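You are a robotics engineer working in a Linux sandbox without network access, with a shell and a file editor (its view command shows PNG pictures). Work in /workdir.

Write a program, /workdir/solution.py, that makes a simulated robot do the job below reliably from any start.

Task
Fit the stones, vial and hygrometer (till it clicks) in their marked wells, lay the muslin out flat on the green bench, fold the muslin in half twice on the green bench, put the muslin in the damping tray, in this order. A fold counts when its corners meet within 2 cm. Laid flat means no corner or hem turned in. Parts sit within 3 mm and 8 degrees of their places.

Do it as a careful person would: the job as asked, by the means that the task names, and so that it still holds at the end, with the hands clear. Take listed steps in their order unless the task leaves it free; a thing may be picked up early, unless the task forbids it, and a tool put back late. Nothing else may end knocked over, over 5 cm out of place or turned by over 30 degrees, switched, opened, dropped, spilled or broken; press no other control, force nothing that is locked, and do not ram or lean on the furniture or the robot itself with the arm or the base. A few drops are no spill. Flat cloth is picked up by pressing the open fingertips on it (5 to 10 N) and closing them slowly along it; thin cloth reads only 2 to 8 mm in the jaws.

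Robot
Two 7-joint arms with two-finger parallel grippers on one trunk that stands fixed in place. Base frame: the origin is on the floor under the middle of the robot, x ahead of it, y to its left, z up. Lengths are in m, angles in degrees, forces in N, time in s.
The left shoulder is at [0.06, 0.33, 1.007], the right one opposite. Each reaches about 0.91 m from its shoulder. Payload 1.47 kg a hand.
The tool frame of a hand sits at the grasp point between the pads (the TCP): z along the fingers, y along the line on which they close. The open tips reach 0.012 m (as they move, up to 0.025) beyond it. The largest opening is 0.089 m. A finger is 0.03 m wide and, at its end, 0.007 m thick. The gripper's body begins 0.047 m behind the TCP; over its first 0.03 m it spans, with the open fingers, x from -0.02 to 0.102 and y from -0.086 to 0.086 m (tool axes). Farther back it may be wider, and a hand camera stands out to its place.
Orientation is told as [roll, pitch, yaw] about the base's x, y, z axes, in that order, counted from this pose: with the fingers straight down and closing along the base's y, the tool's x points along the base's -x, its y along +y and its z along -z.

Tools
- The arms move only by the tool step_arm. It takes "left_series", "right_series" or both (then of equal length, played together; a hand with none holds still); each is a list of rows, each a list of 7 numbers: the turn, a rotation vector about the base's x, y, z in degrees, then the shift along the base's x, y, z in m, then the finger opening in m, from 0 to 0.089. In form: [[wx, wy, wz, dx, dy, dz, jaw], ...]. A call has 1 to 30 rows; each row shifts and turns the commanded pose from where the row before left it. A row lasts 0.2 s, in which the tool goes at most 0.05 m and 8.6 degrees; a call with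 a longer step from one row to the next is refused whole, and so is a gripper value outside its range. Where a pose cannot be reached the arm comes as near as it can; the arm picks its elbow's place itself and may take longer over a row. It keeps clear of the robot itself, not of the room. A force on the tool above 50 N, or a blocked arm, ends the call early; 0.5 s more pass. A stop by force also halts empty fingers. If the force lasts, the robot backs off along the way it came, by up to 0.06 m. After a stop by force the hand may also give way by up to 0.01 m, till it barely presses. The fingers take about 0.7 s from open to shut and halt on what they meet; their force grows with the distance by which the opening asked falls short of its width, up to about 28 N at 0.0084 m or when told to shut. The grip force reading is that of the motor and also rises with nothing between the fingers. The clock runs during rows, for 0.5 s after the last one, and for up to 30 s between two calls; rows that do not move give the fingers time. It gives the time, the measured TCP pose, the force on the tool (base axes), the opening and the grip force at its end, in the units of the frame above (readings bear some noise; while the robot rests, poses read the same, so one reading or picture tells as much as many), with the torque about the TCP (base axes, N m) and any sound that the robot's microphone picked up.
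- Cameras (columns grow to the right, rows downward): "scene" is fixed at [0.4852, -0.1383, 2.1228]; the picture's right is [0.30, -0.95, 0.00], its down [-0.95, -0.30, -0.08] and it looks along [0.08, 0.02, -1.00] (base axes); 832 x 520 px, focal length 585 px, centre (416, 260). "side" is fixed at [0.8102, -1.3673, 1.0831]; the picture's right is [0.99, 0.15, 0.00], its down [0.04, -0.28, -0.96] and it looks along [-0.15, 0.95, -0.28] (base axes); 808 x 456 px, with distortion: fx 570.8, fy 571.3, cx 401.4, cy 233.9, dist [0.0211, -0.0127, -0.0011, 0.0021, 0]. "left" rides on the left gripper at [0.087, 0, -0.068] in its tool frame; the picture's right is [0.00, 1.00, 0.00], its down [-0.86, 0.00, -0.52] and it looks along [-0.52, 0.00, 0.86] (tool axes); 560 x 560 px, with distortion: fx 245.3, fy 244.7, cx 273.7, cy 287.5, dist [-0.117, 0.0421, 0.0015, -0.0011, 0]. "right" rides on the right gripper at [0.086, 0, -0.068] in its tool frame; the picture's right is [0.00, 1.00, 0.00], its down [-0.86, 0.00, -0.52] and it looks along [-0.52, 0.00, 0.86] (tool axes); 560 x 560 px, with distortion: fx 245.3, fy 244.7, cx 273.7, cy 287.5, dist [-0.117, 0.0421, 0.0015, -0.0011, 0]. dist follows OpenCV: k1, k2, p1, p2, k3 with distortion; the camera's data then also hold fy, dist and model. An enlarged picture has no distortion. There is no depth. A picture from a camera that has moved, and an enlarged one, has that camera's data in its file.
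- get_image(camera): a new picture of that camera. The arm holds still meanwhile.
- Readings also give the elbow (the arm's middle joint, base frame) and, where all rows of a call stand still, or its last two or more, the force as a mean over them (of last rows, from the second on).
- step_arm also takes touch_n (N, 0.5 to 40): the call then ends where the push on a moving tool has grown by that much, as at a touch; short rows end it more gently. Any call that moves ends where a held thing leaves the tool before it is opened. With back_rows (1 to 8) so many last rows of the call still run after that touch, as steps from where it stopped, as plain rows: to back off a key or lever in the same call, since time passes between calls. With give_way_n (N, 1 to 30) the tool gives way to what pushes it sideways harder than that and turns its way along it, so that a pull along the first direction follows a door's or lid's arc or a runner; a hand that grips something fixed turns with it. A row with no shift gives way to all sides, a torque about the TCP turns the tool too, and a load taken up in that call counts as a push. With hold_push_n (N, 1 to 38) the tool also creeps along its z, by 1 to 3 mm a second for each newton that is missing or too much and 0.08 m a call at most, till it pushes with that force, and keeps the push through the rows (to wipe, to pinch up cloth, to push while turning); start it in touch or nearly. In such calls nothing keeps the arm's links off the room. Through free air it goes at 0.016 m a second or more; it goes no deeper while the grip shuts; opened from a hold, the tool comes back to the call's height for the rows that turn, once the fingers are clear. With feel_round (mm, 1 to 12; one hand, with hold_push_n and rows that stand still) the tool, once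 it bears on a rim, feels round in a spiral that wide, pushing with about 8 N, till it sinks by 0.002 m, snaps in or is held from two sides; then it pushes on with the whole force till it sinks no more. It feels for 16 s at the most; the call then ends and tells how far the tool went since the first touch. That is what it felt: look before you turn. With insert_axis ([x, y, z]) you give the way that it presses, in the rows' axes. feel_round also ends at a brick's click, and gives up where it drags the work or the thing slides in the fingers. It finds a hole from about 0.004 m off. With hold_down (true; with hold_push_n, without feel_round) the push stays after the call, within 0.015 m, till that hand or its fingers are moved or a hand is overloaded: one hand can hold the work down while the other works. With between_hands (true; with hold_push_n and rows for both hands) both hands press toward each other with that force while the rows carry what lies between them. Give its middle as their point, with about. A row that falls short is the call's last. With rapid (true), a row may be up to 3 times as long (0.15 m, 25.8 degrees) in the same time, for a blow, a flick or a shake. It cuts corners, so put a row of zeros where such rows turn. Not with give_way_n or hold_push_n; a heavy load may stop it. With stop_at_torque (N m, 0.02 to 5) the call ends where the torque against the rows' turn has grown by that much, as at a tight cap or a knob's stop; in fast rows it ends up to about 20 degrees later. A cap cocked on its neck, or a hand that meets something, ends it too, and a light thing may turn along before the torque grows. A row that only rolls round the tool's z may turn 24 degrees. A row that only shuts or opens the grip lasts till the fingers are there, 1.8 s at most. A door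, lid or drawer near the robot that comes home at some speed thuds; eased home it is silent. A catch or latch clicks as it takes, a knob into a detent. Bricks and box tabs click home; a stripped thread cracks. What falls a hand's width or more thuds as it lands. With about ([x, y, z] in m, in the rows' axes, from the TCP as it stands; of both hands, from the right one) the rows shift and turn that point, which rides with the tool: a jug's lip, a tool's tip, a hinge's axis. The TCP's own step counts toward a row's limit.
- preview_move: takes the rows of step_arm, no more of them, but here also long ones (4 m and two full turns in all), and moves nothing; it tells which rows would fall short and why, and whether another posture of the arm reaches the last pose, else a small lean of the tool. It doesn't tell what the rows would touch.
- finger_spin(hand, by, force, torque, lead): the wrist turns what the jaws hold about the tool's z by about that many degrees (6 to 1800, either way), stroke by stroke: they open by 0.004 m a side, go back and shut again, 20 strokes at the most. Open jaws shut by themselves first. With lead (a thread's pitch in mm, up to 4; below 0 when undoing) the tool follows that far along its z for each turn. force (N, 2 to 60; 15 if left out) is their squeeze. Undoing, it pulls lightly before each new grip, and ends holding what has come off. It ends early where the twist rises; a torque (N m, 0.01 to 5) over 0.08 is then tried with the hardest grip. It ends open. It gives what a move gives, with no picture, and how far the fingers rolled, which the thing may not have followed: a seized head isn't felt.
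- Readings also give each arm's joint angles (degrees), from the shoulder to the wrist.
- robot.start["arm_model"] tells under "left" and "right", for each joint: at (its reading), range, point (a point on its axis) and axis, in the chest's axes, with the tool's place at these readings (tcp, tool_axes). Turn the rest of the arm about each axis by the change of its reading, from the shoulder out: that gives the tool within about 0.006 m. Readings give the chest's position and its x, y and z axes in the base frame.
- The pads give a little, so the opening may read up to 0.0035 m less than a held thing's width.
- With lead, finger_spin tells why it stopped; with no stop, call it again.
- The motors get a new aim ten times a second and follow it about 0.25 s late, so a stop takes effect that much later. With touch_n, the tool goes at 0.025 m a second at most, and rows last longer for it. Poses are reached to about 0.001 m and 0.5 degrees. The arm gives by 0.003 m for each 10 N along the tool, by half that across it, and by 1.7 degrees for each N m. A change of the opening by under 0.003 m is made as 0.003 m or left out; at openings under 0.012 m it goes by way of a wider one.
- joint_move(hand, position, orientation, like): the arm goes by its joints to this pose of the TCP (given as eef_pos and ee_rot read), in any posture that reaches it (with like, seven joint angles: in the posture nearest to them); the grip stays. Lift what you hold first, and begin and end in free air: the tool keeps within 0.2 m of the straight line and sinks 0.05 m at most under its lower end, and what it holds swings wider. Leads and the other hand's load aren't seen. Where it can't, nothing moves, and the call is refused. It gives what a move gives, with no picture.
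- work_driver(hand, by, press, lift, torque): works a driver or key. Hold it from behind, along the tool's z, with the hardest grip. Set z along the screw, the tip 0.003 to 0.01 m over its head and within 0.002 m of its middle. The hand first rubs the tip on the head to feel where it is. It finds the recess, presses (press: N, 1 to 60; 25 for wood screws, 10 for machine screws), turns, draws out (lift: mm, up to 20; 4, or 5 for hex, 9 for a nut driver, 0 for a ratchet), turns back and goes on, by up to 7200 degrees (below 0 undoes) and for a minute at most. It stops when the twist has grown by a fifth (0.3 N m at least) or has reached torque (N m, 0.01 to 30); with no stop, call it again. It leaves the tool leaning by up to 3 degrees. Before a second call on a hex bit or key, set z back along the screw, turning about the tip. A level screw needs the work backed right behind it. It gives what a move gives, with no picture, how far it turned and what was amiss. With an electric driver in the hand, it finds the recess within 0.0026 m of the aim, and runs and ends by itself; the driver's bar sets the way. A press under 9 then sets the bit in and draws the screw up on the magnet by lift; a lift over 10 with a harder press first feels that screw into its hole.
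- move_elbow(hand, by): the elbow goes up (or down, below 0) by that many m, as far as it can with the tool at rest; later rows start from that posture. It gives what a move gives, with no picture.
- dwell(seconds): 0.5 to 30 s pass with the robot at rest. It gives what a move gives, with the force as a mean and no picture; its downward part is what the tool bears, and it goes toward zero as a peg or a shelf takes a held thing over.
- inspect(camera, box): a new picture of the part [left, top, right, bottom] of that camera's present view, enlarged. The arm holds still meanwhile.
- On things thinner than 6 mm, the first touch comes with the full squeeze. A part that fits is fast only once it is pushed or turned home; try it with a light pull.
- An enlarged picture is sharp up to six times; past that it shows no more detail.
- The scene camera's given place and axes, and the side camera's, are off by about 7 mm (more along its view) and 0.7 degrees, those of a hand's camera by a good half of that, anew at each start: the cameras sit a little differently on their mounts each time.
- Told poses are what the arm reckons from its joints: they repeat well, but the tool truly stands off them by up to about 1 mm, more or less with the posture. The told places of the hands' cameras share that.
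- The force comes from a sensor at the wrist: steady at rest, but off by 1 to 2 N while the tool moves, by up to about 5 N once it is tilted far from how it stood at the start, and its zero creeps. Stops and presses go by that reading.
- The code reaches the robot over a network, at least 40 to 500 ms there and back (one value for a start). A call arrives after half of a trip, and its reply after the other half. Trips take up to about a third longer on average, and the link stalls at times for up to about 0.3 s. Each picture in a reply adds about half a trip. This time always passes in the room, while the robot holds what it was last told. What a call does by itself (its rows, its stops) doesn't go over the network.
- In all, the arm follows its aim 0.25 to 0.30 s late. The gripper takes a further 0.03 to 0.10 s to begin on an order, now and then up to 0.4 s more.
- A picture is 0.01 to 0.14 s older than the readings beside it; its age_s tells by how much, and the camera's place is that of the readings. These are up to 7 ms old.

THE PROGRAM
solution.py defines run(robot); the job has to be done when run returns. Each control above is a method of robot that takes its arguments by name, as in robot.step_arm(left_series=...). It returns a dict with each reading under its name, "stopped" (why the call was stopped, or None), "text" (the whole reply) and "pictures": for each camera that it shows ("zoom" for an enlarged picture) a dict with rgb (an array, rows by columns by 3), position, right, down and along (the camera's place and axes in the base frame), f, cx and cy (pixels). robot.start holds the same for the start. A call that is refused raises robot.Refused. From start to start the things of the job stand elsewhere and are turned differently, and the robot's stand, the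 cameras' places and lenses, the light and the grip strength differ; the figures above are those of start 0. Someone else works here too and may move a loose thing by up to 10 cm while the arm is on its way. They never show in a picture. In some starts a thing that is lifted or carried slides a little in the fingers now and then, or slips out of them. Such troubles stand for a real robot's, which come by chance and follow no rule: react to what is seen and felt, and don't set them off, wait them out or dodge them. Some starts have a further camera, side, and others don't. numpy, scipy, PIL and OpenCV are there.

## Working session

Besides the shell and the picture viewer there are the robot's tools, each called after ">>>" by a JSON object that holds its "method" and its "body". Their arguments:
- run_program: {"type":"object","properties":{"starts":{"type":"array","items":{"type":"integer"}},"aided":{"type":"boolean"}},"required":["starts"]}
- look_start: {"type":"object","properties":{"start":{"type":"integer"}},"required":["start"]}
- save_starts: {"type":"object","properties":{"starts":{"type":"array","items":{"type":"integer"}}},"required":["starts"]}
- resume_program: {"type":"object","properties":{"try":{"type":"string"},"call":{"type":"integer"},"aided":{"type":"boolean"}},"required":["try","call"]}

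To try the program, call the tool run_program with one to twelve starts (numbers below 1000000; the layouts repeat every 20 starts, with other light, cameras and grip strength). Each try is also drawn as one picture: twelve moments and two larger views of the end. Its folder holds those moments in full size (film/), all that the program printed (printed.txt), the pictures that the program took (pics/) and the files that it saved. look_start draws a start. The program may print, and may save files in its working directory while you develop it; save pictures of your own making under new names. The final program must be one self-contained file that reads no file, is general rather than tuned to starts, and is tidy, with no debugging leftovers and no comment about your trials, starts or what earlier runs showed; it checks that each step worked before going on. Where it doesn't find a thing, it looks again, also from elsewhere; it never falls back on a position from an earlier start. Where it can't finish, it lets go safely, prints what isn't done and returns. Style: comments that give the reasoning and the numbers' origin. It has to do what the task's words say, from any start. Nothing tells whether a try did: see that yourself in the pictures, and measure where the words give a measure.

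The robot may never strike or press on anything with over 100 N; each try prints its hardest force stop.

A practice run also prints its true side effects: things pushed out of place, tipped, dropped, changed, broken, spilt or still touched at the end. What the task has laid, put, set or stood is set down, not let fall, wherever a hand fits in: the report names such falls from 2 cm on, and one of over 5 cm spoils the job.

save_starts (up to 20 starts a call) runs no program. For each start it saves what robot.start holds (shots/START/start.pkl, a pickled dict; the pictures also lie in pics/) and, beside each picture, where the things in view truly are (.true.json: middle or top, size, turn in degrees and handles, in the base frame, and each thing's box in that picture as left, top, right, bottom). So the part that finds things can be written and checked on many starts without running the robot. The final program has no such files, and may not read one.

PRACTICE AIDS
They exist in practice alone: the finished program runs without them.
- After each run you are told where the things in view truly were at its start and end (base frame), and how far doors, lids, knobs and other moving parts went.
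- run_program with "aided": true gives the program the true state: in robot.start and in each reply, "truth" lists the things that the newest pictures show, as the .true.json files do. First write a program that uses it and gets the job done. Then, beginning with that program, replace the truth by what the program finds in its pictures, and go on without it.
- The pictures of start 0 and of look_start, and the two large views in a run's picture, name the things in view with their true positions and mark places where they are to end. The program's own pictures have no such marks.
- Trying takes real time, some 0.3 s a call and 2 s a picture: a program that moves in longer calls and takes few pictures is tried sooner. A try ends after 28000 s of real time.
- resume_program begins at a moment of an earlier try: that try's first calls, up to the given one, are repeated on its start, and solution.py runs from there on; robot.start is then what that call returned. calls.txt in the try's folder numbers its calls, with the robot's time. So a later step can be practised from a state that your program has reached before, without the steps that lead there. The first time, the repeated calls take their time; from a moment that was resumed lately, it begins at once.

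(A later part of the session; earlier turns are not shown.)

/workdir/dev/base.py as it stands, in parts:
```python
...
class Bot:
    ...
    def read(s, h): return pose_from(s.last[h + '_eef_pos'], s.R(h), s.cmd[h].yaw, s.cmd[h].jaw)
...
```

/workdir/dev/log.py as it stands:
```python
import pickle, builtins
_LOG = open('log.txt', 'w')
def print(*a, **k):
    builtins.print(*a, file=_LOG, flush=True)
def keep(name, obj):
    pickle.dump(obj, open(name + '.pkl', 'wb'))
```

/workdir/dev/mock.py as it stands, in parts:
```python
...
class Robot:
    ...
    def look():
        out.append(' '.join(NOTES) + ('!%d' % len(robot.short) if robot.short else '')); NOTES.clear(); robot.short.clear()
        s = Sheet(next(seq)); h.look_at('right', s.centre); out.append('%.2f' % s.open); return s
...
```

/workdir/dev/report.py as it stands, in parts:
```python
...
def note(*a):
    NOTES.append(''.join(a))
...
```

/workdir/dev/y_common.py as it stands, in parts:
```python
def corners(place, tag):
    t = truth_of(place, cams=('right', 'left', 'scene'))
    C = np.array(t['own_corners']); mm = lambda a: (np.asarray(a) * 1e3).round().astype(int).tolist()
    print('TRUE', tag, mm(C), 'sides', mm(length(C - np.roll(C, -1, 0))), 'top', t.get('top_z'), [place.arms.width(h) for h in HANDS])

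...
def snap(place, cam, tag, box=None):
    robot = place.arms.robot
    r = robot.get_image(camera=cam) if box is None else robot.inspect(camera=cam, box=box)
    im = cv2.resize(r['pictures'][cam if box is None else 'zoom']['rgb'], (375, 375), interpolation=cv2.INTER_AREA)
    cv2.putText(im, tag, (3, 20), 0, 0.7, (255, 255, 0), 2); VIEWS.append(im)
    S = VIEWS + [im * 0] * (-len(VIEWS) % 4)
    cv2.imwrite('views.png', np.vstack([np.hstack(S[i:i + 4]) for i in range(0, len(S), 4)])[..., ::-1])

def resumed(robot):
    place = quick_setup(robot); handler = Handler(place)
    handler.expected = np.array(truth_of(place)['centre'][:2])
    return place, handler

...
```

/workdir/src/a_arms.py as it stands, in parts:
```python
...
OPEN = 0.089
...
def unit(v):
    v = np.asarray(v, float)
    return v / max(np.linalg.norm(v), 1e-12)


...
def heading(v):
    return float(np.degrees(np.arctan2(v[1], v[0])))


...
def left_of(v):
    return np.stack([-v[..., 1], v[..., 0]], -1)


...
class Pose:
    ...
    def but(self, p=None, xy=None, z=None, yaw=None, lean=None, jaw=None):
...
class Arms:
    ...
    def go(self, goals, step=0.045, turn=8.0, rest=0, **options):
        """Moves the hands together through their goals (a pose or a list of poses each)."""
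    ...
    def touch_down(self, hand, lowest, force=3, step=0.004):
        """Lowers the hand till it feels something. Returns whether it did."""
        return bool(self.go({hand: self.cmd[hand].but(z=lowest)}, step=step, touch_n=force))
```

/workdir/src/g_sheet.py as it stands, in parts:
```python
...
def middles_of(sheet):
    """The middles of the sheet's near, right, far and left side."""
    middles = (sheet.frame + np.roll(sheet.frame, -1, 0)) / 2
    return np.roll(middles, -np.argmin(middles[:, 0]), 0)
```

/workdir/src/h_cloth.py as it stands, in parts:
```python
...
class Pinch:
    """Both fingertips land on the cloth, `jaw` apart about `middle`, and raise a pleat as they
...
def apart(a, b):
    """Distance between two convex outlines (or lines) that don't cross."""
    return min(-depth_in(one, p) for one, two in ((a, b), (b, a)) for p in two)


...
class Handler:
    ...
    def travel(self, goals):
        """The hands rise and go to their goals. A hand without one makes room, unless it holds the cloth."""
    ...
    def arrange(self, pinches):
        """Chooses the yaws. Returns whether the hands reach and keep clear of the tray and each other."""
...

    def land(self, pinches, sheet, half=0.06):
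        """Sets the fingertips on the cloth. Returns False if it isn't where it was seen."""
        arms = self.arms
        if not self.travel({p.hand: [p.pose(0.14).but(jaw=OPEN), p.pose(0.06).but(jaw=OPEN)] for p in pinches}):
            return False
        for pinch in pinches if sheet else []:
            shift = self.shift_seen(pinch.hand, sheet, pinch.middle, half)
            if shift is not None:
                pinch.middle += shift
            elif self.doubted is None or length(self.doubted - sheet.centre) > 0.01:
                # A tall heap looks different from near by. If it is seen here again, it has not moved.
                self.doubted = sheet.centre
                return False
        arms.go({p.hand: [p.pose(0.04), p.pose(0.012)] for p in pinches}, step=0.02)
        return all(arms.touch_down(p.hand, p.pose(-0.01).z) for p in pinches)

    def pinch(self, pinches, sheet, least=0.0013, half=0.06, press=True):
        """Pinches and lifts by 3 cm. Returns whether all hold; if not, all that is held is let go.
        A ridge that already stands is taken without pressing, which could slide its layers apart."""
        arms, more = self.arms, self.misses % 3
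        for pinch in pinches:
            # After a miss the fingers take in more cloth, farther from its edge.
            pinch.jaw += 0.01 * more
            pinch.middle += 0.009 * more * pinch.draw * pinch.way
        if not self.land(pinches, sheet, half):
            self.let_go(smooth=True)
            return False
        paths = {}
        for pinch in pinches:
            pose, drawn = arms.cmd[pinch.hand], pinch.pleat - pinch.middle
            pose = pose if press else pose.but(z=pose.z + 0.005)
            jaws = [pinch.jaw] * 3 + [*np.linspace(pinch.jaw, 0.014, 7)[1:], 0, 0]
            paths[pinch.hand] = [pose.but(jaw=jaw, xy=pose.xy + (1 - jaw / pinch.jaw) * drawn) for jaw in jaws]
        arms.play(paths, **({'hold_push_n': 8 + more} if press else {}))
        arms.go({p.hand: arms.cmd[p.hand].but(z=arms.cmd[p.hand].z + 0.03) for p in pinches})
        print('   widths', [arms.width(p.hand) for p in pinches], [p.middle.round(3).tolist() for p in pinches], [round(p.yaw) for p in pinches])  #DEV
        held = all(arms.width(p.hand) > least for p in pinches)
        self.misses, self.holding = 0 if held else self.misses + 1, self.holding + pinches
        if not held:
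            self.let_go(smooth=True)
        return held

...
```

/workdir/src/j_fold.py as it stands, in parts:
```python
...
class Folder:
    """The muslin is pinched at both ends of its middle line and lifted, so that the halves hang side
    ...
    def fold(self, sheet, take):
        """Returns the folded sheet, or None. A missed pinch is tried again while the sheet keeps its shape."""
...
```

View /workdir/v/m.png

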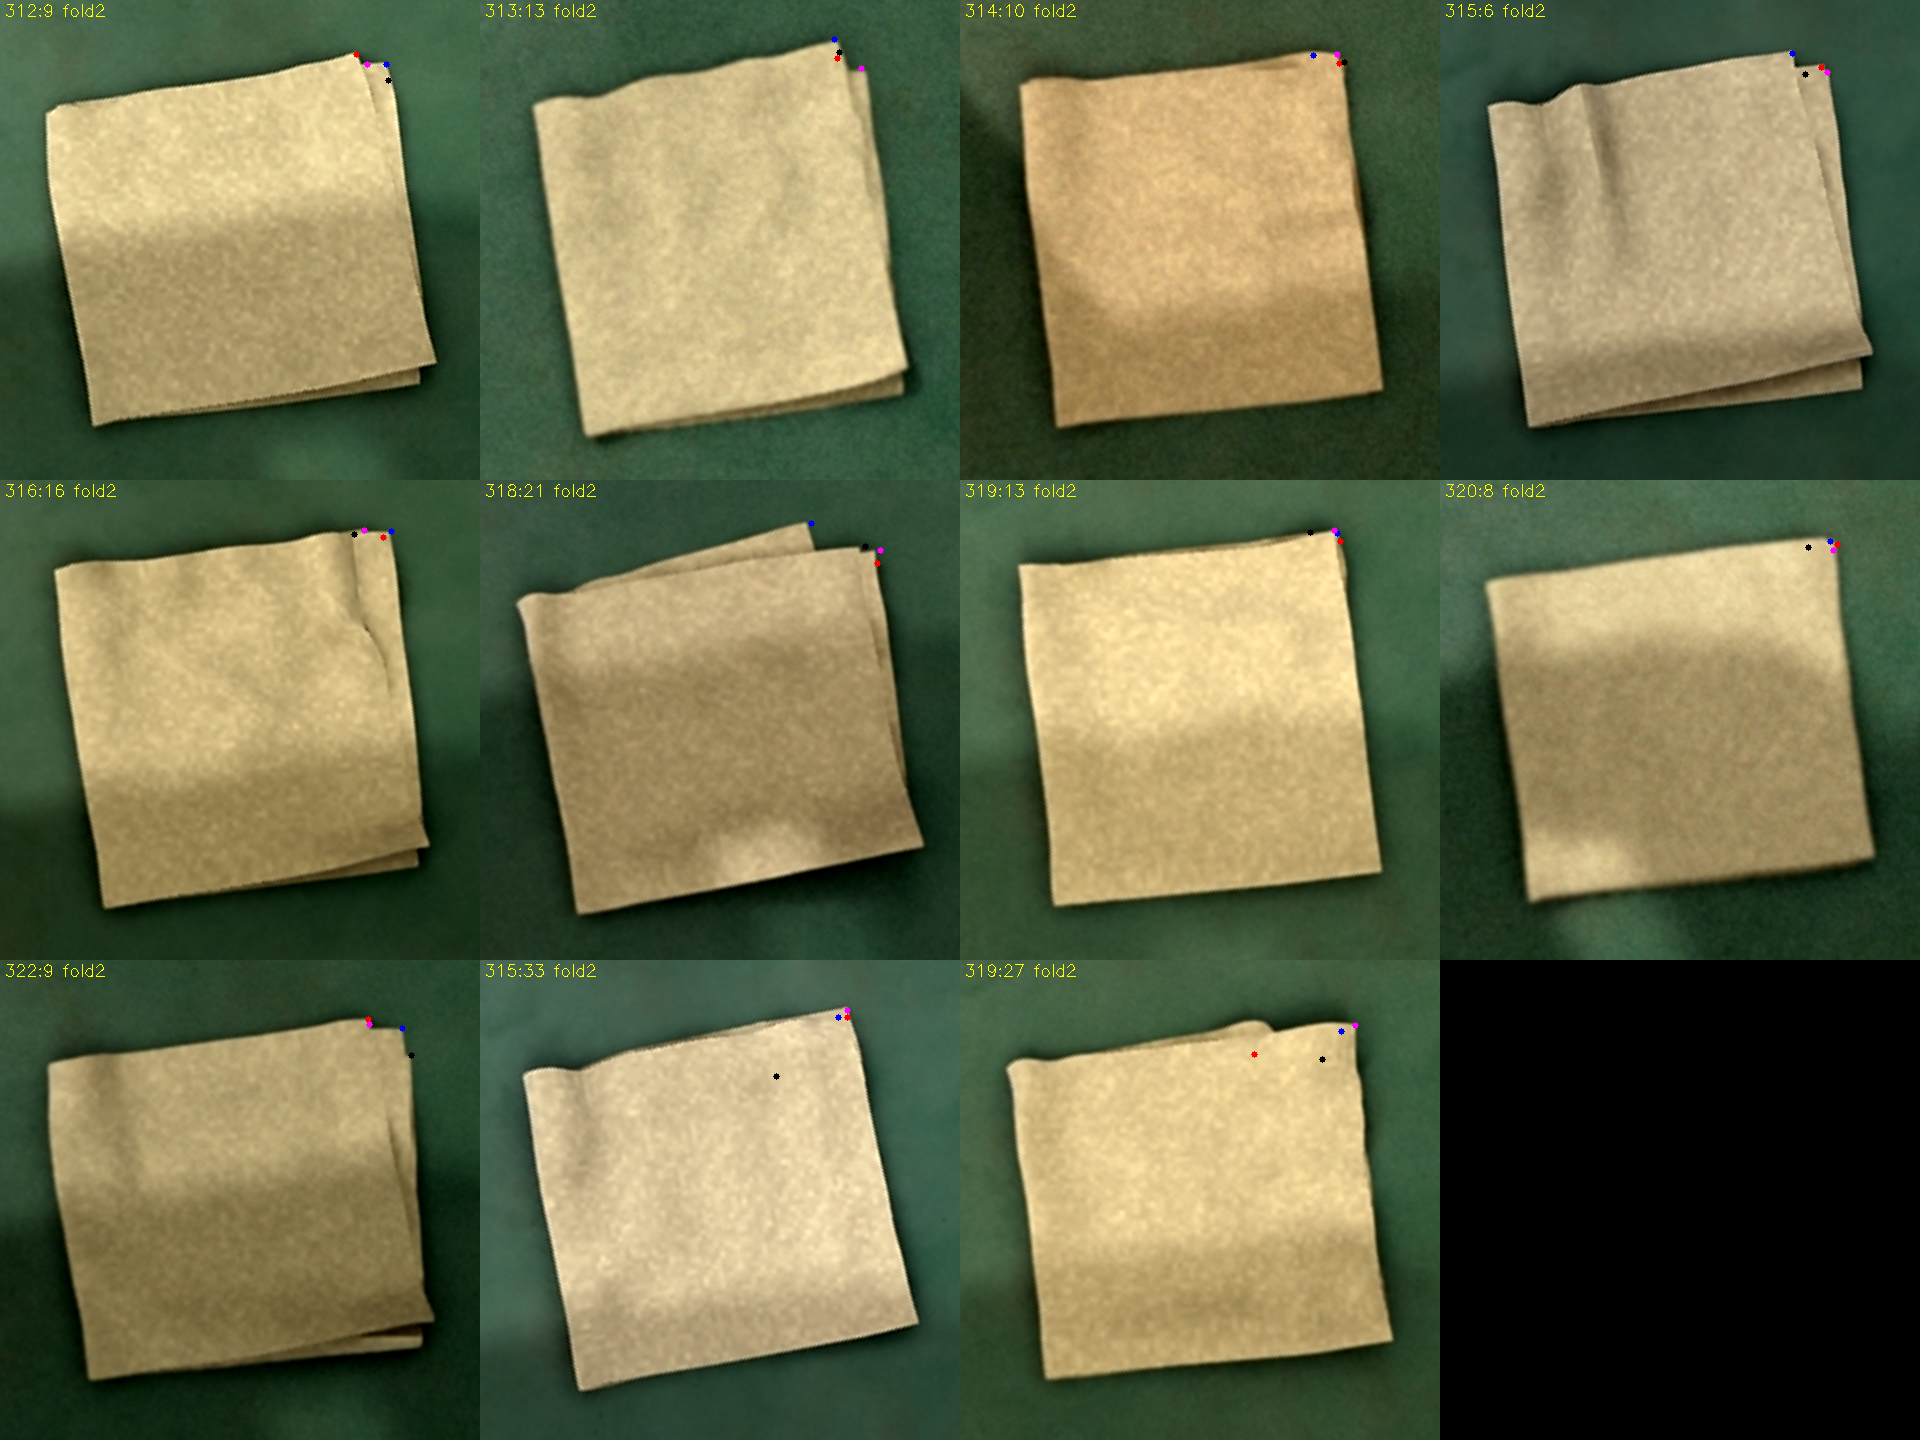

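```bash
cd /workdir && cat buildx.sh dev/y_common.py dev/y3.py dev/last.sh dev/callno.py; cat src/b_eyes.py; for s in 312 313 314 315 316 318 319 320 322; do echo "== $s"; awk '/fold1/{f=1} f&&/widths|shift/{print} /fold2/{if(f){exit}}' runs/036_start$s/log.txt; done
```

```text
#!/bin/sh
cat dev/log.py src/[a-j]_*.py dev/report.py dev/x_common.py dev/y_common.py $1 > solution.py; python -m py_compile solution.py

def corners(place, tag):
    t = truth_of(place, cams=('right', 'left', 'scene'))
    C = np.array(t['own_corners']); mm = lambda a: (np.asarray(a) * 1e3).round().astype(int).tolist()
    print('TRUE', tag, mm(C), 'sides', mm(length(C - np.roll(C, -1, 0))), 'top', t.get('top_z'), [place.arms.width(h) for h in HANDS])

VIEWS = []
def snap(place, cam, tag, box=None):
    robot = place.arms.robot
    r = robot.get_image(camera=cam) if box is None else robot.inspect(camera=cam, box=box)
    im = cv2.resize(r['pictures'][cam if box is None else 'zoom']['rgb'], (375, 375), interpolation=cv2.INTER_AREA)
    cv2.putText(im, tag, (3, 20), 0, 0.7, (255, 255, 0), 2); VIEWS.append(im)
    S = VIEWS + [im * 0] * (-len(VIEWS) % 4)
    cv2.imwrite('views.png', np.vstack([np.hstack(S[i:i + 4]) for i in range(0, len(S), 4)])[..., ::-1])

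def resumed(robot):
    place = quick_setup(robot); handler = Handler(place)
    handler.expected = np.array(truth_of(place)['centre'][:2])
    return place, handler

def finish(place, handler, folder, packet):
    print('stow', folder.stow(packet)); note('tray')
    handler.look_at('right', place.tray.centre)
    v = place.eyes.zoom('right', at_height(place.tray.centre, BAY_Z), 0.24)
    report(handler, v, Sheet(evenly(evenly(place.tray.xy(BAY_MIDDLE + BAY_HALF * SQUARE).repeat(20, 0)))), BAY_Z)

ROUNDS = 5; DRAG = 0.035
def run(robot):
    import traceback
    try:
        place, handler = resumed(robot)
        arms = place.arms; folder = Folder(handler); sheet = handler.look()
        carry, pinch = handler.carry, handler.pinch
        def hooked(stations, **o):
            r = carry(stations, **o); corners(place, 'carried'); snap(place, 'right', 'carried'); snap(place, 'scene', 'carried', [330, 130, 530, 330]); return r
        def pinched(*a, **o):
            r = pinch(*a, **o); corners(place, 'pinched'); snap(place, 'right', 'pinched'); return r
        handler.carry, handler.pinch = hooked, pinched
        note('fold2')
        packet = folder.fold(sheet, folder.take_strip)
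        finish(place, handler, folder, packet)
    except Exception:
        print(traceback.format_exc())
#!/bin/sh
# shows the log of the last run and stacks its views and plans in v/m.png
d=$(ls -d runs/* | tail -1); echo $d; grep -v "^fingers\|^band\|shift " $d/log.txt | cut -c1-${1:-200}
python -c "
import cv2,numpy as np
I=[cv2.imread('$d/'+n) for n in ('views.png','plans.png')]
cv2.imwrite('v/m.png',np.vstack([i for i in I if i is not None]))" 2>/dev/null
import sys,re
for a in sys.argv[1:]:
    run,n=a.split(':'); run='runs/'+run
    t=[float(re.search(r' t(\d+) ',l).group(1)) for l in open(run+'/log.txt') if l.startswith('LOOK %s '%n)][0]
    L=[l.strip() for l in open(run+'/calls.txt')]
    for l in L:
        m=re.search(r'([\d.]+) s',l)
        if 'inspect' in l and m and abs(float(m.group(1))-t)<1.6: print(a,t,l[:100])


# ---------------------------------------------------------------- cameras

CAMERA_IN_TOOL = np.array([0.087, 0, -0.068])
CAMERA_AXES = np.array([[0, 1, 0], [-0.855, 0, -0.519], [-0.519, 0, 0.855]])     # right, down, along


class View:
    """A hand camera's picture with its place. `mount` corrects the told place: a shift and a
    rotation vector, both in the tool's axes. `white` is the bench's tint in this camera."""

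    def __init__(self, picture, tool, mount, white):
        self.picture, self.tool, self.white, self.rgb = picture, tool, white, picture['rgb']
        tool_axes = tool.axes
        self.at = np.array(picture['position'], float) + tool_axes @ mount[:3]
        told = np.array([picture['right'], picture['down'], picture['along']], float)
        self.axes = told @ Rotation.from_rotvec(tool_axes @ mount[3:6]).as_matrix().T
        self.focal = np.array([picture['f'], picture.get('fy') or picture['f']])
        self.centre = np.array([picture['cx'], picture['cy']]) - 0.5    # array indices are pixel middles
        self.dist = np.zeros(5) if picture.get('dist') is None else np.array(picture['dist'], float)

    def mounted(self, mount):
        return View(self.picture, self.tool, mount, self.white)

    def pixel(self, points):
        c = (np.asarray(points, float) - self.at) @ self.axes.T
        x, y = np.moveaxis(np.clip(c[..., :2] / np.maximum(c[..., 2:], 1e-4), -3, 3), -1, 0)
        k1, k2, p1, p2, k3 = self.dist
        r = x * x + y * y
        g = 1 + r * (k1 + r * (k2 + r * k3))
        return self.centre + self.focal * np.stack([x * g + 2 * p1 * x * y + p2 * (r + 2 * x * x),
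                                                    y * g + p1 * (r + 2 * y * y) + 2 * p2 * x * y], -1)

    def holds(self, pixels, margin=1):
        size = np.array(self.rgb.shape[1::-1])
        return np.all((pixels >= margin) & (pixels <= size - 1 - margin), -1)

    def hit(self, pixels, z):
        """Where the pixels' rays meet the level plane at height z."""
        seen = ((np.asarray(pixels, float) - self.centre) / self.focal).reshape(-1, 1, 2)
        ideal = cv2.undistortPointsIter(seen, np.eye(3), self.dist, None, None, (cv2.TERM_CRITERIA_COUNT, 20, 0))
        rays = at_height(ideal.reshape(np.shape(pixels)), 1.0) @ self.axes
        return self.at[:2] + rays[..., :2] * (z - self.at[2]) / rays[..., 2:]

    def cast(self, points, z):
        """Where points in space appear on the level plane at height z."""
        rays = np.asarray(points, float) - self.at
        return self.at[:2] + rays[..., :2] * (z - self.at[2]) / rays[..., 2:]


class Map:
    """A square of the bench as seen from straight above: columns along x, rows along y."""

    def __init__(self, centre, half, cell):
        self.origin, self.cell = np.asarray(centre, float)[:2] - half, cell
        self.size = int(round(2 * half / cell))
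        steps = np.arange(self.size)
        self.places = self.xy(np.stack(np.meshgrid(steps, steps), -1))

    def xy(self, cells):
        return self.origin + np.asarray(cells, float) * self.cell

    def cells(self, xy):
        return (np.asarray(xy, float) - self.origin) / self.cell

    def draw(self, view, z):
        """The view laid on the plane at height z, and where it has anything to show."""
        pixels = view.pixel(at_height(self.places, z)).astype(np.float32)
        return cv2.remap(view.rgb, pixels[..., 0], pixels[..., 1], cv2.INTER_LINEAR), view.holds(pixels)

    def tints(self, view, z, blur=1.0, shade=1.0):
        """How much warmer and yellower than the bench each place looks, and where that can be
        told: inside the picture, and at most `shade` darker than the bench (the fingers are black)."""
        image, shown = self.draw(view, z)
        warm, yellow, light = tints(image, blur)
        return warm - view.white[0], yellow - view.white[1], shown & (light > view.white[2] - shade)

    def region(self, polygon):
        mask = np.zeros((self.size, self.size), np.uint8)
        return cv2.fillPoly(mask, [np.round(self.cells(polygon) * 16).astype(np.int32)], 1, shift=4) > 0

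    def outlines(self, mask):
        """Outer outlines of the mask's blobs, the largest first."""
        found = cv2.findContours(mask.astype(np.uint8), cv2.RETR_EXTERNAL, cv2.CHAIN_APPROX_NONE)[0]
        return [self.xy(c[:, 0]) for c in sorted(found, key=cv2.contourArea, reverse=True)]


def sample(image, pixels):
    return ndimage.map_coordinates(image, [pixels[..., 1], pixels[..., 0]], order=1, mode='nearest')


def tints(rgb, blur):
    """Logarithms of red over green, of green over blue, and of the brightest of the three. The
    two ratios stay the same in light and shadow; a colour cast only adds a constant to them."""
    red, green, blue = np.moveaxis(np.log(cv2.GaussianBlur(rgb.astype(np.float32), (0, 0), blur) + 4), -1, 0)
    return red - green, green - blue, np.maximum(np.maximum(red, green), blue)


def area(outline):
    return abs(np.sum(cross(outline, np.roll(outline, -1, 0)))) / 2


def hull(points):
    return cv2.convexHull(np.asarray(points, np.float32))[:, 0].astype(float)


def depth_in(polygon, xy):
    """Distance from the polygon's outline: above zero inside it."""
    return cv2.pointPolygonTest(np.asarray(polygon, np.float32), (float(xy[0]), float(xy[1])), True)


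class Eyes:
    """The two hand cameras. Only they are used: no arm hides their view, and their mounts can be measured."""

    def __init__(self, arms):
        self.arms, self.mount, self.white, self.lens = arms, {hand: np.zeros(6) for hand in HANDS}, {}, {}

    def look(self, hand, box=None):
        robot = self.arms.robot
        reply = robot.get_image(camera=hand) if box is None else robot.inspect(camera=hand, box=list(box))
        self.truth = reply.get('truth')  #DEV
        picture = reply['pictures'][hand if box is None else 'zoom']
        if hand not in self.white:
            # Under any colour cast the bench is the one large thing with green above red and blue.
            warm, yellow, light = tints(picture['rgb'], 1.5)
            green = (warm < -0.07) & (yellow > 0.02) & (light > np.log(50))
            if green.mean() < 0.03:
                raise Failed('the green bench is not in view')
            self.white[hand] = [np.median(values[green]) for values in (warm, yellow, light)]
            self.lens[hand] = picture
        return View(picture, self.arms.pose(hand), self.mount[hand], self.white[hand])

    def zoom(self, hand, point, half):
        """An enlarged picture of what lies within `half` of the point."""
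        tool = self.arms.pose(hand)
        told = dict(self.lens[hand], position=tool.p + tool.axes @ CAMERA_IN_TOOL)
        told.update(zip(('right', 'down', 'along'), CAMERA_AXES @ tool.axes.T))
        view = View(told, tool, self.mount[hand], None)
        size = len(view.rgb)
        reach = np.clip(view.focal[0] * half / ((point - view.at) @ view.axes[2]), size / 12, size / 2)
        middle = np.clip(view.pixel(point), reach, size - reach)
        return self.look(hand, [int(v) for v in (*middle - reach, *middle + reach)])

    def pose_to_see(self, hand, camera, target, yaw=None):
        """Pose with the camera at a place, looking 12 degrees off the fingers' direction at the
        target, which then lies in the middle of what the gripper leaves free of the picture."""
        camera = np.asarray(camera, float)
        yaw = azimuth(hand, camera) + 180 if yaw is None else yaw
        sight, wanted = np.array([-np.sin(np.radians(12)), 0, np.cos(np.radians(12))]), unit(target - camera)
        lean = optimize.least_squares(lambda v: Pose(camera, yaw, v).axes @ sight - wanted, [0.1, 0.1]).x
        pose = Pose(camera, yaw, lean, OPEN)
        return leaned(hand, pose.but(p=camera - pose.axes @ CAMERA_IN_TOOL))

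    def mount_by_fingers(self, hand, views):
        """Shifts the camera till the fully open fingers' known outline lies on their dark image."""
        view = views[0].mounted(np.zeros(6))
        axes = view.tool.axes
        grey = ndimage.gaussian_filter(np.mean([v.rgb[..., 1] for v in views], 0), 1.0)
        points, normals = [], []
        for side in (-1, 1):
            y = side * self.arms.width(hand) / 2
            edge = view.tool.p + np.array([[0.015, y + side * 0.006, 0.012], [0.015, y, 0.012],
                                           [-0.015, y, 0.012], [-0.015, y, -0.008]]) @ axes.T
            for a, b, count in zip(edge, edge[1:], (6, 10, 10)):
                points += [a + t * (b - a) for t in np.linspace(0.2, 0.8, count)]
                normals += [side * left_of(unit(view.pixel(b) - view.pixel(a)))] * count
        points, normals = np.array(points), np.array(normals)

        def cost(shift):
            pixels = view.pixel(points - (shift @ axes.T)[..., None, :])
            near_out, near_in, far_out, far_in = (sample(grey, pixels + k * normals) for k in (1, -1, 3, -3))
            return -np.mean(np.clip((near_out - near_in) / (far_out + far_in + 10), -0.3, 0.3), -1)

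        steps = np.linspace(-0.012, 0.012, 25)
        grid = np.stack(np.meshgrid(steps, steps, steps), -1).reshape(-1, 3)
        start = grid[np.argmin(cost(grid))]
        simplex = np.vstack([start, start + 0.0005 * np.eye(3)])
        best = optimize.minimize(cost, start, method='Nelder-Mead', options=dict(initial_simplex=simplex, xatol=2e-5))
        self.mount[hand] = np.r_[best.x, 0, 0, 0]
        print('fingers', hand, (best.x * 1e3).round(1), round(-best.fun, 2))  #DEV
== 312
   shift right [1. 0.] 0.99
   widths [0.0044] [[0.406, 0.083]] [181]
   widths [0.004] [[0.488, 0.084]] [181]
== 313
   shift right [-1.  0.] 0.88
   widths [0.0039] [[0.407, 0.176]] [180]
   widths [0.0035] [[0.502, 0.175]] [180]
== 314
   shift right [-1.  0.] 0.94
   widths [0.0041] [[0.406, 0.051]] [180]
   widths [0.0036] [[0.502, 0.052]] [180]
== 315
   shift right [-4. -1.] 0.95
   widths [0.0024] [[0.406, 0.118]] [180]
   widths [0.0039] [[0.488, 0.118]] [180]
== 316
   shift right [-2.  0.] 0.89
   widths [0.0039] [[0.407, 0.119]] [179]
   widths [0.0032] [[0.5, 0.118]] [179]
== 318
   shift right [0. 0.] 0.96
   widths [0.0025] [[0.401, 0.1]] [180]
   widths [0.0035] [[0.487, 0.101]] [180]
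== 319
   shift right [-1.  0.] 0.9
   widths [0.0041] [[0.406, 0.1]] [180]
   widths [0.0032] [[0.498, 0.1]] [180]
== 320
   shift right [-1.  0.] 0.89
   widths [0.0023] [[0.413, 0.097]] [180]
   widths [0.0039] [[0.499, 0.098]] [180]
== 322
   shift right [1. 0.] 0.98
   widths [0.0048] [[0.406, 0.09]] [179]
   widths [0.0032] [[0.491, 0.089]] [179]
```

```bash
cd /workdir && cat dev/x_common.py | head -40; cat > dev/y5.py <<'E'

ROUNDS = 5
def run(robot):
    import traceback
    try:
        place, handler = resumed(robot)
        arms = place.arms; folder = Folder(handler); strip = handler.look()
        near, right, far, left = middles_of(strip)
        line = unit(far - near)
        first = Pinch('right', near + 0.022 * line, left_of(line), 0.045, draw=False, lean=20 * line)
        second = Pinch('left', far - 0.028 * line, left_of(line), 0.06, draw=False, lean=-15 * line)
        handler.arrange([first]); handler.arrange([second])
        first.yaw = second.yaw = 180 + heading(line)
        corners(place, 'before')
        handler.pinch([first], strip, half=0.12)
        pose = arms.cmd['right']
        def view(tag, drag):
            second.middle = far - (0.028 + drag) * line
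            handler.travel({'left': [second.pose(0.14).but(jaw=OPEN), second.pose(0.09).but(jaw=OPEN)]}) if arms.cmd['left'].z > 0.95 else arms.go({'left': second.pose(0.09).but(jaw=OPEN)})
            corners(place, tag); snap(place, 'left', tag, [130, 60, 430, 360]); snap(place, 'right', tag)
        view('up30', 0)
        for up, drag in ((0, 0.035), (0.02, 0.035), (0.04, 0.035), (0.04, 0.06), (0.06, 0.06)):
            arms.go({'right': pose.but(xy=pose.xy - drag * line, z=pose.z + up)}, step=0.01)
            view('up%d d%d' % (30 + up * 1e3, drag * 1e3), drag)
    except Exception:
        print(traceback.format_exc())
E
./buildx.sh dev/y5.py
```

```text
def truth_of(place, name='muslin', cams=('scene', 'left', 'right')):
    for cam in cams:
        T = [t for t in place.arms.robot.get_image(camera=cam).get('truth', []) if t['name'] == name]
        if T: return T[0]

def quick_setup(robot):
    """skips survey and calibration; bench and tray from the truth"""
    place = Workplace(robot); arms, eyes = place.arms, place.eyes
    T = {}
    for c in ('scene', 'left', 'right'):
        for t in robot.get_image(camera=c)['truth']: T.setdefault(t['name'], t)
    x, y, _ = T['green bench']['top']
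    place.bench = np.array([[x - .39, y - .59], [x + .39, y - .59], [x + .39, y + .36], [x + .16, y + .59], [x - .39, y + .59]])
    tr = T['damping tray']; place.tray = Tray(*tr['centre'][:2], tr['yaw'])
    arms.go({hand: arms.cmd[hand].but(z=max(0.95, arms.cmd[hand].z), jaw=OPEN) for hand in HANDS})
    arms.go({hand: Pose([0.42, s * 0.27, 1.05], 180, jaw=OPEN) for hand, s in zip(HANDS, (1, -1))})
    for h in HANDS: eyes.mount_by_fingers(h, [eyes.look(h)])
    return place

SHOTS = []
def shot(place, hand, tag, half=0.055, point=None):
    arms = place.arms
    point = arms.point(hand, np.array([0, 0, 0.015])) if point is None else point
    v = place.eyes.zoom(hand, point, half)
    im = cv2.resize(v.rgb, (250, 250), interpolation=cv2.INTER_AREA)
    cv2.putText(im, tag, (3, 14), 0, 0.5, (255, 255, 0), 1)
    SHOTS.append(im); return v
def sheet_out(name, cols):
    S = SHOTS + [SHOTS[0] * 0] * (-len(SHOTS) % cols)
    cv2.imwrite(name + '.png', np.vstack([np.hstack(S[i:i + cols]) for i in range(0, len(S), cols)])[..., ::-1])

def hem_at(place, hand, p, into, span=0.03):
    v = place.eyes.zoom(hand, at_height(p, CLOTH_Z), 0.06)
    plan = Map(p, 0.06, 0.0005); m = cloth_mask(place, plan, v)
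    t = np.arange(-span, span, 0.0005)
    vals = sample(m.astype(float), plan.cells(p + t[:, None] * into))
    return p + t[np.argmax(vals > 0.5)] * into

def joints(arms): print('   J', arms.reply['left_joint angles'], arms.reply['right_joint angles'])
```

>>> {"method": "resume_program", "body": {"try": "022_start300", "call": 265, "aided": true}}

```text
start 300: the program ran to its end; ended at 490 s after 46 calls; force stops 0; side effects: wj muslin is still touched; picture: runs/037_start300/film.png
truly, at the start (base frame, m): damping tray middle [0.473, -0.455, 0.745], turned -3.0 degrees; clay stone middle [0.413, -0.562, 0.749], turned 177.0 degrees; clay stone middle [0.416, -0.494, 0.749], turned 177.0 degrees; clay stone middle [0.419, -0.427, 0.749], turned 177.0 degrees; water vial middle [0.528, -0.458, 0.774], turned 177.0 degrees; hygrometer middle [0.523, -0.558, 0.748], turned -3.0 degrees; muslin middle [0.637, 0.291, 0.752], its own corners [[0.654, 0.315, 0.734], [0.727, 0.339, 0.746], [0.583, 0.263, 0.768], [0.489, 0.279, 0.734]], 21% lying open; green bench top [0.68, -0.18, 0.73], turned -90.0 degrees; damper top [0.471, -0.498, 0.737], turned -3.0 degrees
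truly, at the end (base frame, m): damping tray middle [0.473, -0.455, 0.745], turned -3.0 degrees; clay stone middle [0.471, -0.324, 0.749], turned 177.0 degrees; clay stone middle [0.428, -0.321, 0.749], turned -176.0 degrees; clay stone middle [0.383, -0.32, 0.749], turned 177.0 degrees; water vial middle [0.514, -0.326, 0.774], turned 177.0 degrees; hygrometer middle [0.567, -0.329, 0.748], turned -3.0 degrees; muslin middle [0.427, 0.089, 0.754], its own corners [[0.508, -0.017, 0.731], [0.51, -0.015, 0.731], [0.514, 0.206, 0.731], [0.512, 0.203, 0.732]], 34% lying open; green bench top [0.68, -0.18, 0.73], turned -90.0 degrees; damper top [0.471, -0.498, 0.737], turned -3.0 degrees
```

```bash
cd /workdir; dev/last.sh
```

```text
runs/037_start300
LOOK 1  t449 a0.51 0.5 size [167, 168, 353, 355] gaps [1, 6, 8, 0] dent 5 true [3, 4, 352, 355, 355, 358]
TRUE before [[565, -88, 731], [565, -85, 731], [568, 270, 731], [566, 267, 732]] sides [3, 355, 4, 355] top 0.746 [0.0866, 0.0889]
   widths [0.003] [[0.426, 0.089]] [181]
TRUE up30 [[551, -81, 731], [553, -79, 731], [557, 264, 731], [555, 261, 732]] sides [3, 343, 4, 342] top 0.773 [0.0866, 0.003]
TRUE up30 d35 [[545, -58, 731], [547, -56, 731], [549, 241, 731], [548, 238, 732]] sides [3, 297, 3, 296] top 0.772 [0.0866, 0.003]
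TRUE up50 d35 [[539, -51, 731], [541, -49, 731], [544, 236, 731], [542, 233, 732]] sides [3, 285, 4, 284] top 0.793 [0.0866, 0.003]
TRUE up70 d35 [[532, -42, 731], [533, -40, 731], [536, 228, 731], [534, 225, 732]] sides [2, 268, 4, 267] top 0.812 [0.0866, 0.003]
TRUE up70 d60 [[522, -24, 731], [523, -22, 731], [525, 211, 731], [523, 209, 732]] sides [2, 233, 3, 233] top 0.813 [0.0866, 0.003]
TRUE up90 d60 [[508, -17, 731], [510, -15, 731], [514, 206, 731], [512, 204, 732]] sides [3, 221, 3, 221] top 0.832 [0.0866, 0.003]
```

View /workdir/v/m.png

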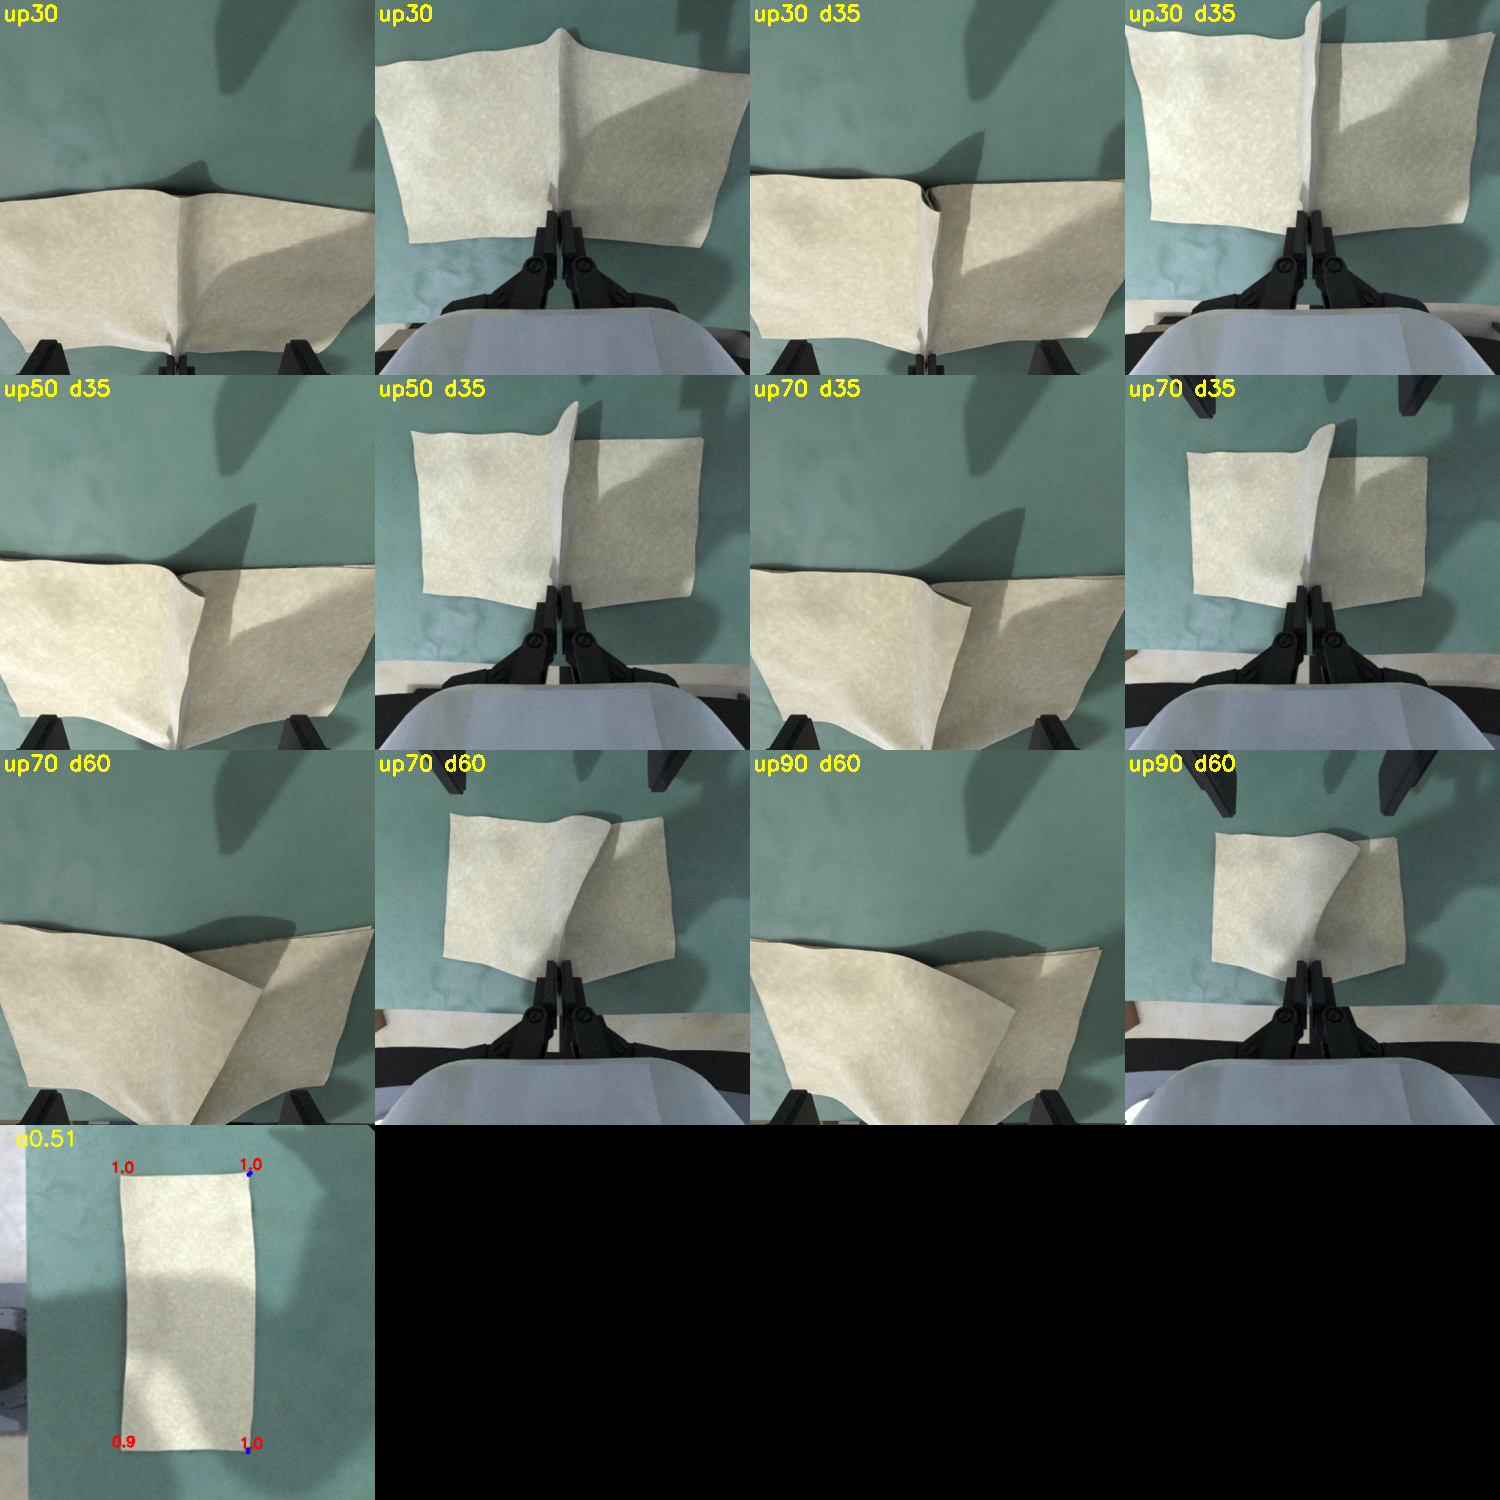

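```bash
cd /workdir && python - <<'E'
import re
s=open('src/h_cloth.py').read()
s=s.replace('''    def land(self, pinches, sheet, half=0.06):
        """Sets the fingertips on the cloth. Returns False if it isn't where it was seen."""''','''    def land(self, pinches, sheet, half=0.06, press=True):
        """Sets the fingertips on the cloth, or just over it. Returns False if it isn't where it was seen."""''')
s=s.replace('''        return all(arms.touch_down(p.hand, p.pose(-0.01).z) for p in pinches)''','''        return not press or all(arms.touch_down(p.hand, p.pose(-0.01).z) for p in pinches)''')
s=s.replace('''        A ridge that already stands is taken without pressing, which could slide its layers apart."""''','''        A ridge that already stands is taken 12 mm up, for a fingertip that grazed the flat cloth
        would drag one side in."""''')
s=s.replace("if not self.land(pinches, sheet, half):","if not self.land(pinches, sheet, half, press):")
s=s.replace('''            pose = pose if press else pose.but(z=pose.z + 0.005)
''','')
open('src/h_cloth.py','w').write(s)
E
cat > dev/y6.py <<'E'

ROUNDS = 5
def run(robot):
    import traceback
    try:
        place, handler = resumed(robot)
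        arms = place.arms; folder = Folder(handler); sheet = handler.look()
        carry, pinch = handler.carry, handler.pinch
        def hooked(stations, **o):
            r = carry(stations, **o); corners(place, 'carried'); snap(place, 'right', 'carried'); snap(place, 'left', 'carried'); return r
        def pinched(*a, **o):
            r = pinch(*a, **o); corners(place, 'pinched'); snap(place, 'right', 'pinched'); snap(place, 'left', 'pinched'); return r
        handler.carry, handler.pinch = hooked, pinched
        note('fold2')
        packet = folder.fold(sheet, folder.take_strip)
    except Exception:
        print(traceback.format_exc())
E
./buildx.sh dev/y6.py
```

```text
(no output)
```

>>> {"method": "resume_program", "body": {"try": "022_start300", "call": 265, "aided": true}}

```text
start 300: the program ran to its end; ended at 507 s after 43 calls; force stops 0; side effects: none; picture: runs/038_start300/film.png
truly, at the start (base frame, m): damping tray middle [0.473, -0.455, 0.745], turned -3.0 degrees; clay stone middle [0.413, -0.562, 0.749], turned 177.0 degrees; clay stone middle [0.416, -0.494, 0.749], turned 177.0 degrees; clay stone middle [0.419, -0.427, 0.749], turned 177.0 degrees; water vial middle [0.528, -0.458, 0.774], turned 177.0 degrees; hygrometer middle [0.523, -0.558, 0.748], turned -3.0 degrees; muslin middle [0.637, 0.291, 0.752], its own corners [[0.654, 0.315, 0.734], [0.727, 0.339, 0.746], [0.583, 0.263, 0.768], [0.489, 0.279, 0.734]], 21% lying open; green bench top [0.68, -0.18, 0.73], turned -90.0 degrees; damper top [0.471, -0.498, 0.737], turned -3.0 degrees
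truly, at the end (base frame, m): damping tray middle [0.473, -0.455, 0.745], turned -3.0 degrees; clay stone middle [0.471, -0.324, 0.749], turned 177.0 degrees; clay stone middle [0.428, -0.321, 0.749], turned -176.0 degrees; clay stone middle [0.383, -0.32, 0.749], turned 177.0 degrees; water vial middle [0.514, -0.326, 0.774], turned 177.0 degrees; hygrometer middle [0.567, -0.329, 0.748], turned -3.0 degrees; muslin middle [0.503, 0.105, 0.733], its own corners [[0.585, 0.186, 0.732], [0.586, 0.184, 0.732], [0.587, 0.188, 0.731], [0.575, 0.189, 0.731]], 26% lying open; green bench top [0.68, -0.18, 0.73], turned -90.0 degrees; damper top [0.471, -0.498, 0.737], turned -3.0 degrees
```

```bash
cd /workdir; dev/last.sh
```

```text
runs/038_start300
LOOK 1  t449 a0.51 0.5 size [167, 167, 353, 354] gaps [1, 6, 7, 0] dent 4 true [3, 4, 352, 355, 355, 358]
   widths [0.0023] [[0.425, 0.089]] [181]
TRUE pinched [[551, -83, 731], [553, -81, 731], [554, 265, 731], [553, 262, 732]] sides [3, 346, 3, 345] top 0.772 [0.0866, 0.0023]
TRUE carried [[541, -62, 731], [543, -61, 731], [541, 247, 731], [539, 244, 732]] sides [2, 308, 4, 306] top 0.772 [0.0866, 0.0023]
   widths [0.0027] [[0.508, 0.09]] [181]
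TRUE pinched [[550, -46, 731], [551, -44, 731], [550, 228, 731], [548, 225, 732]] sides [2, 272, 4, 271] top 0.795 [0.0027, 0.0023]
TRUE carried [[766, 185, 739], [766, 182, 736], [761, 190, 733], [743, 184, 740]] sides [4, 10, 20, 23] top 0.914 [0.0027, 0.0023]
TRUE carried [[583, 186, 732], [585, 184, 732], [586, 188, 731], [574, 188, 731]] sides [3, 4, 12, 9] top 0.762 [0.003, 0.0023]
LOOK 2 fold2 t507 a0.26 0.26 size [168, 171, 179, 183] gaps [1, 2, 4, 1] dent 1 true [2, 3, 4, 10, 12, 12]
```

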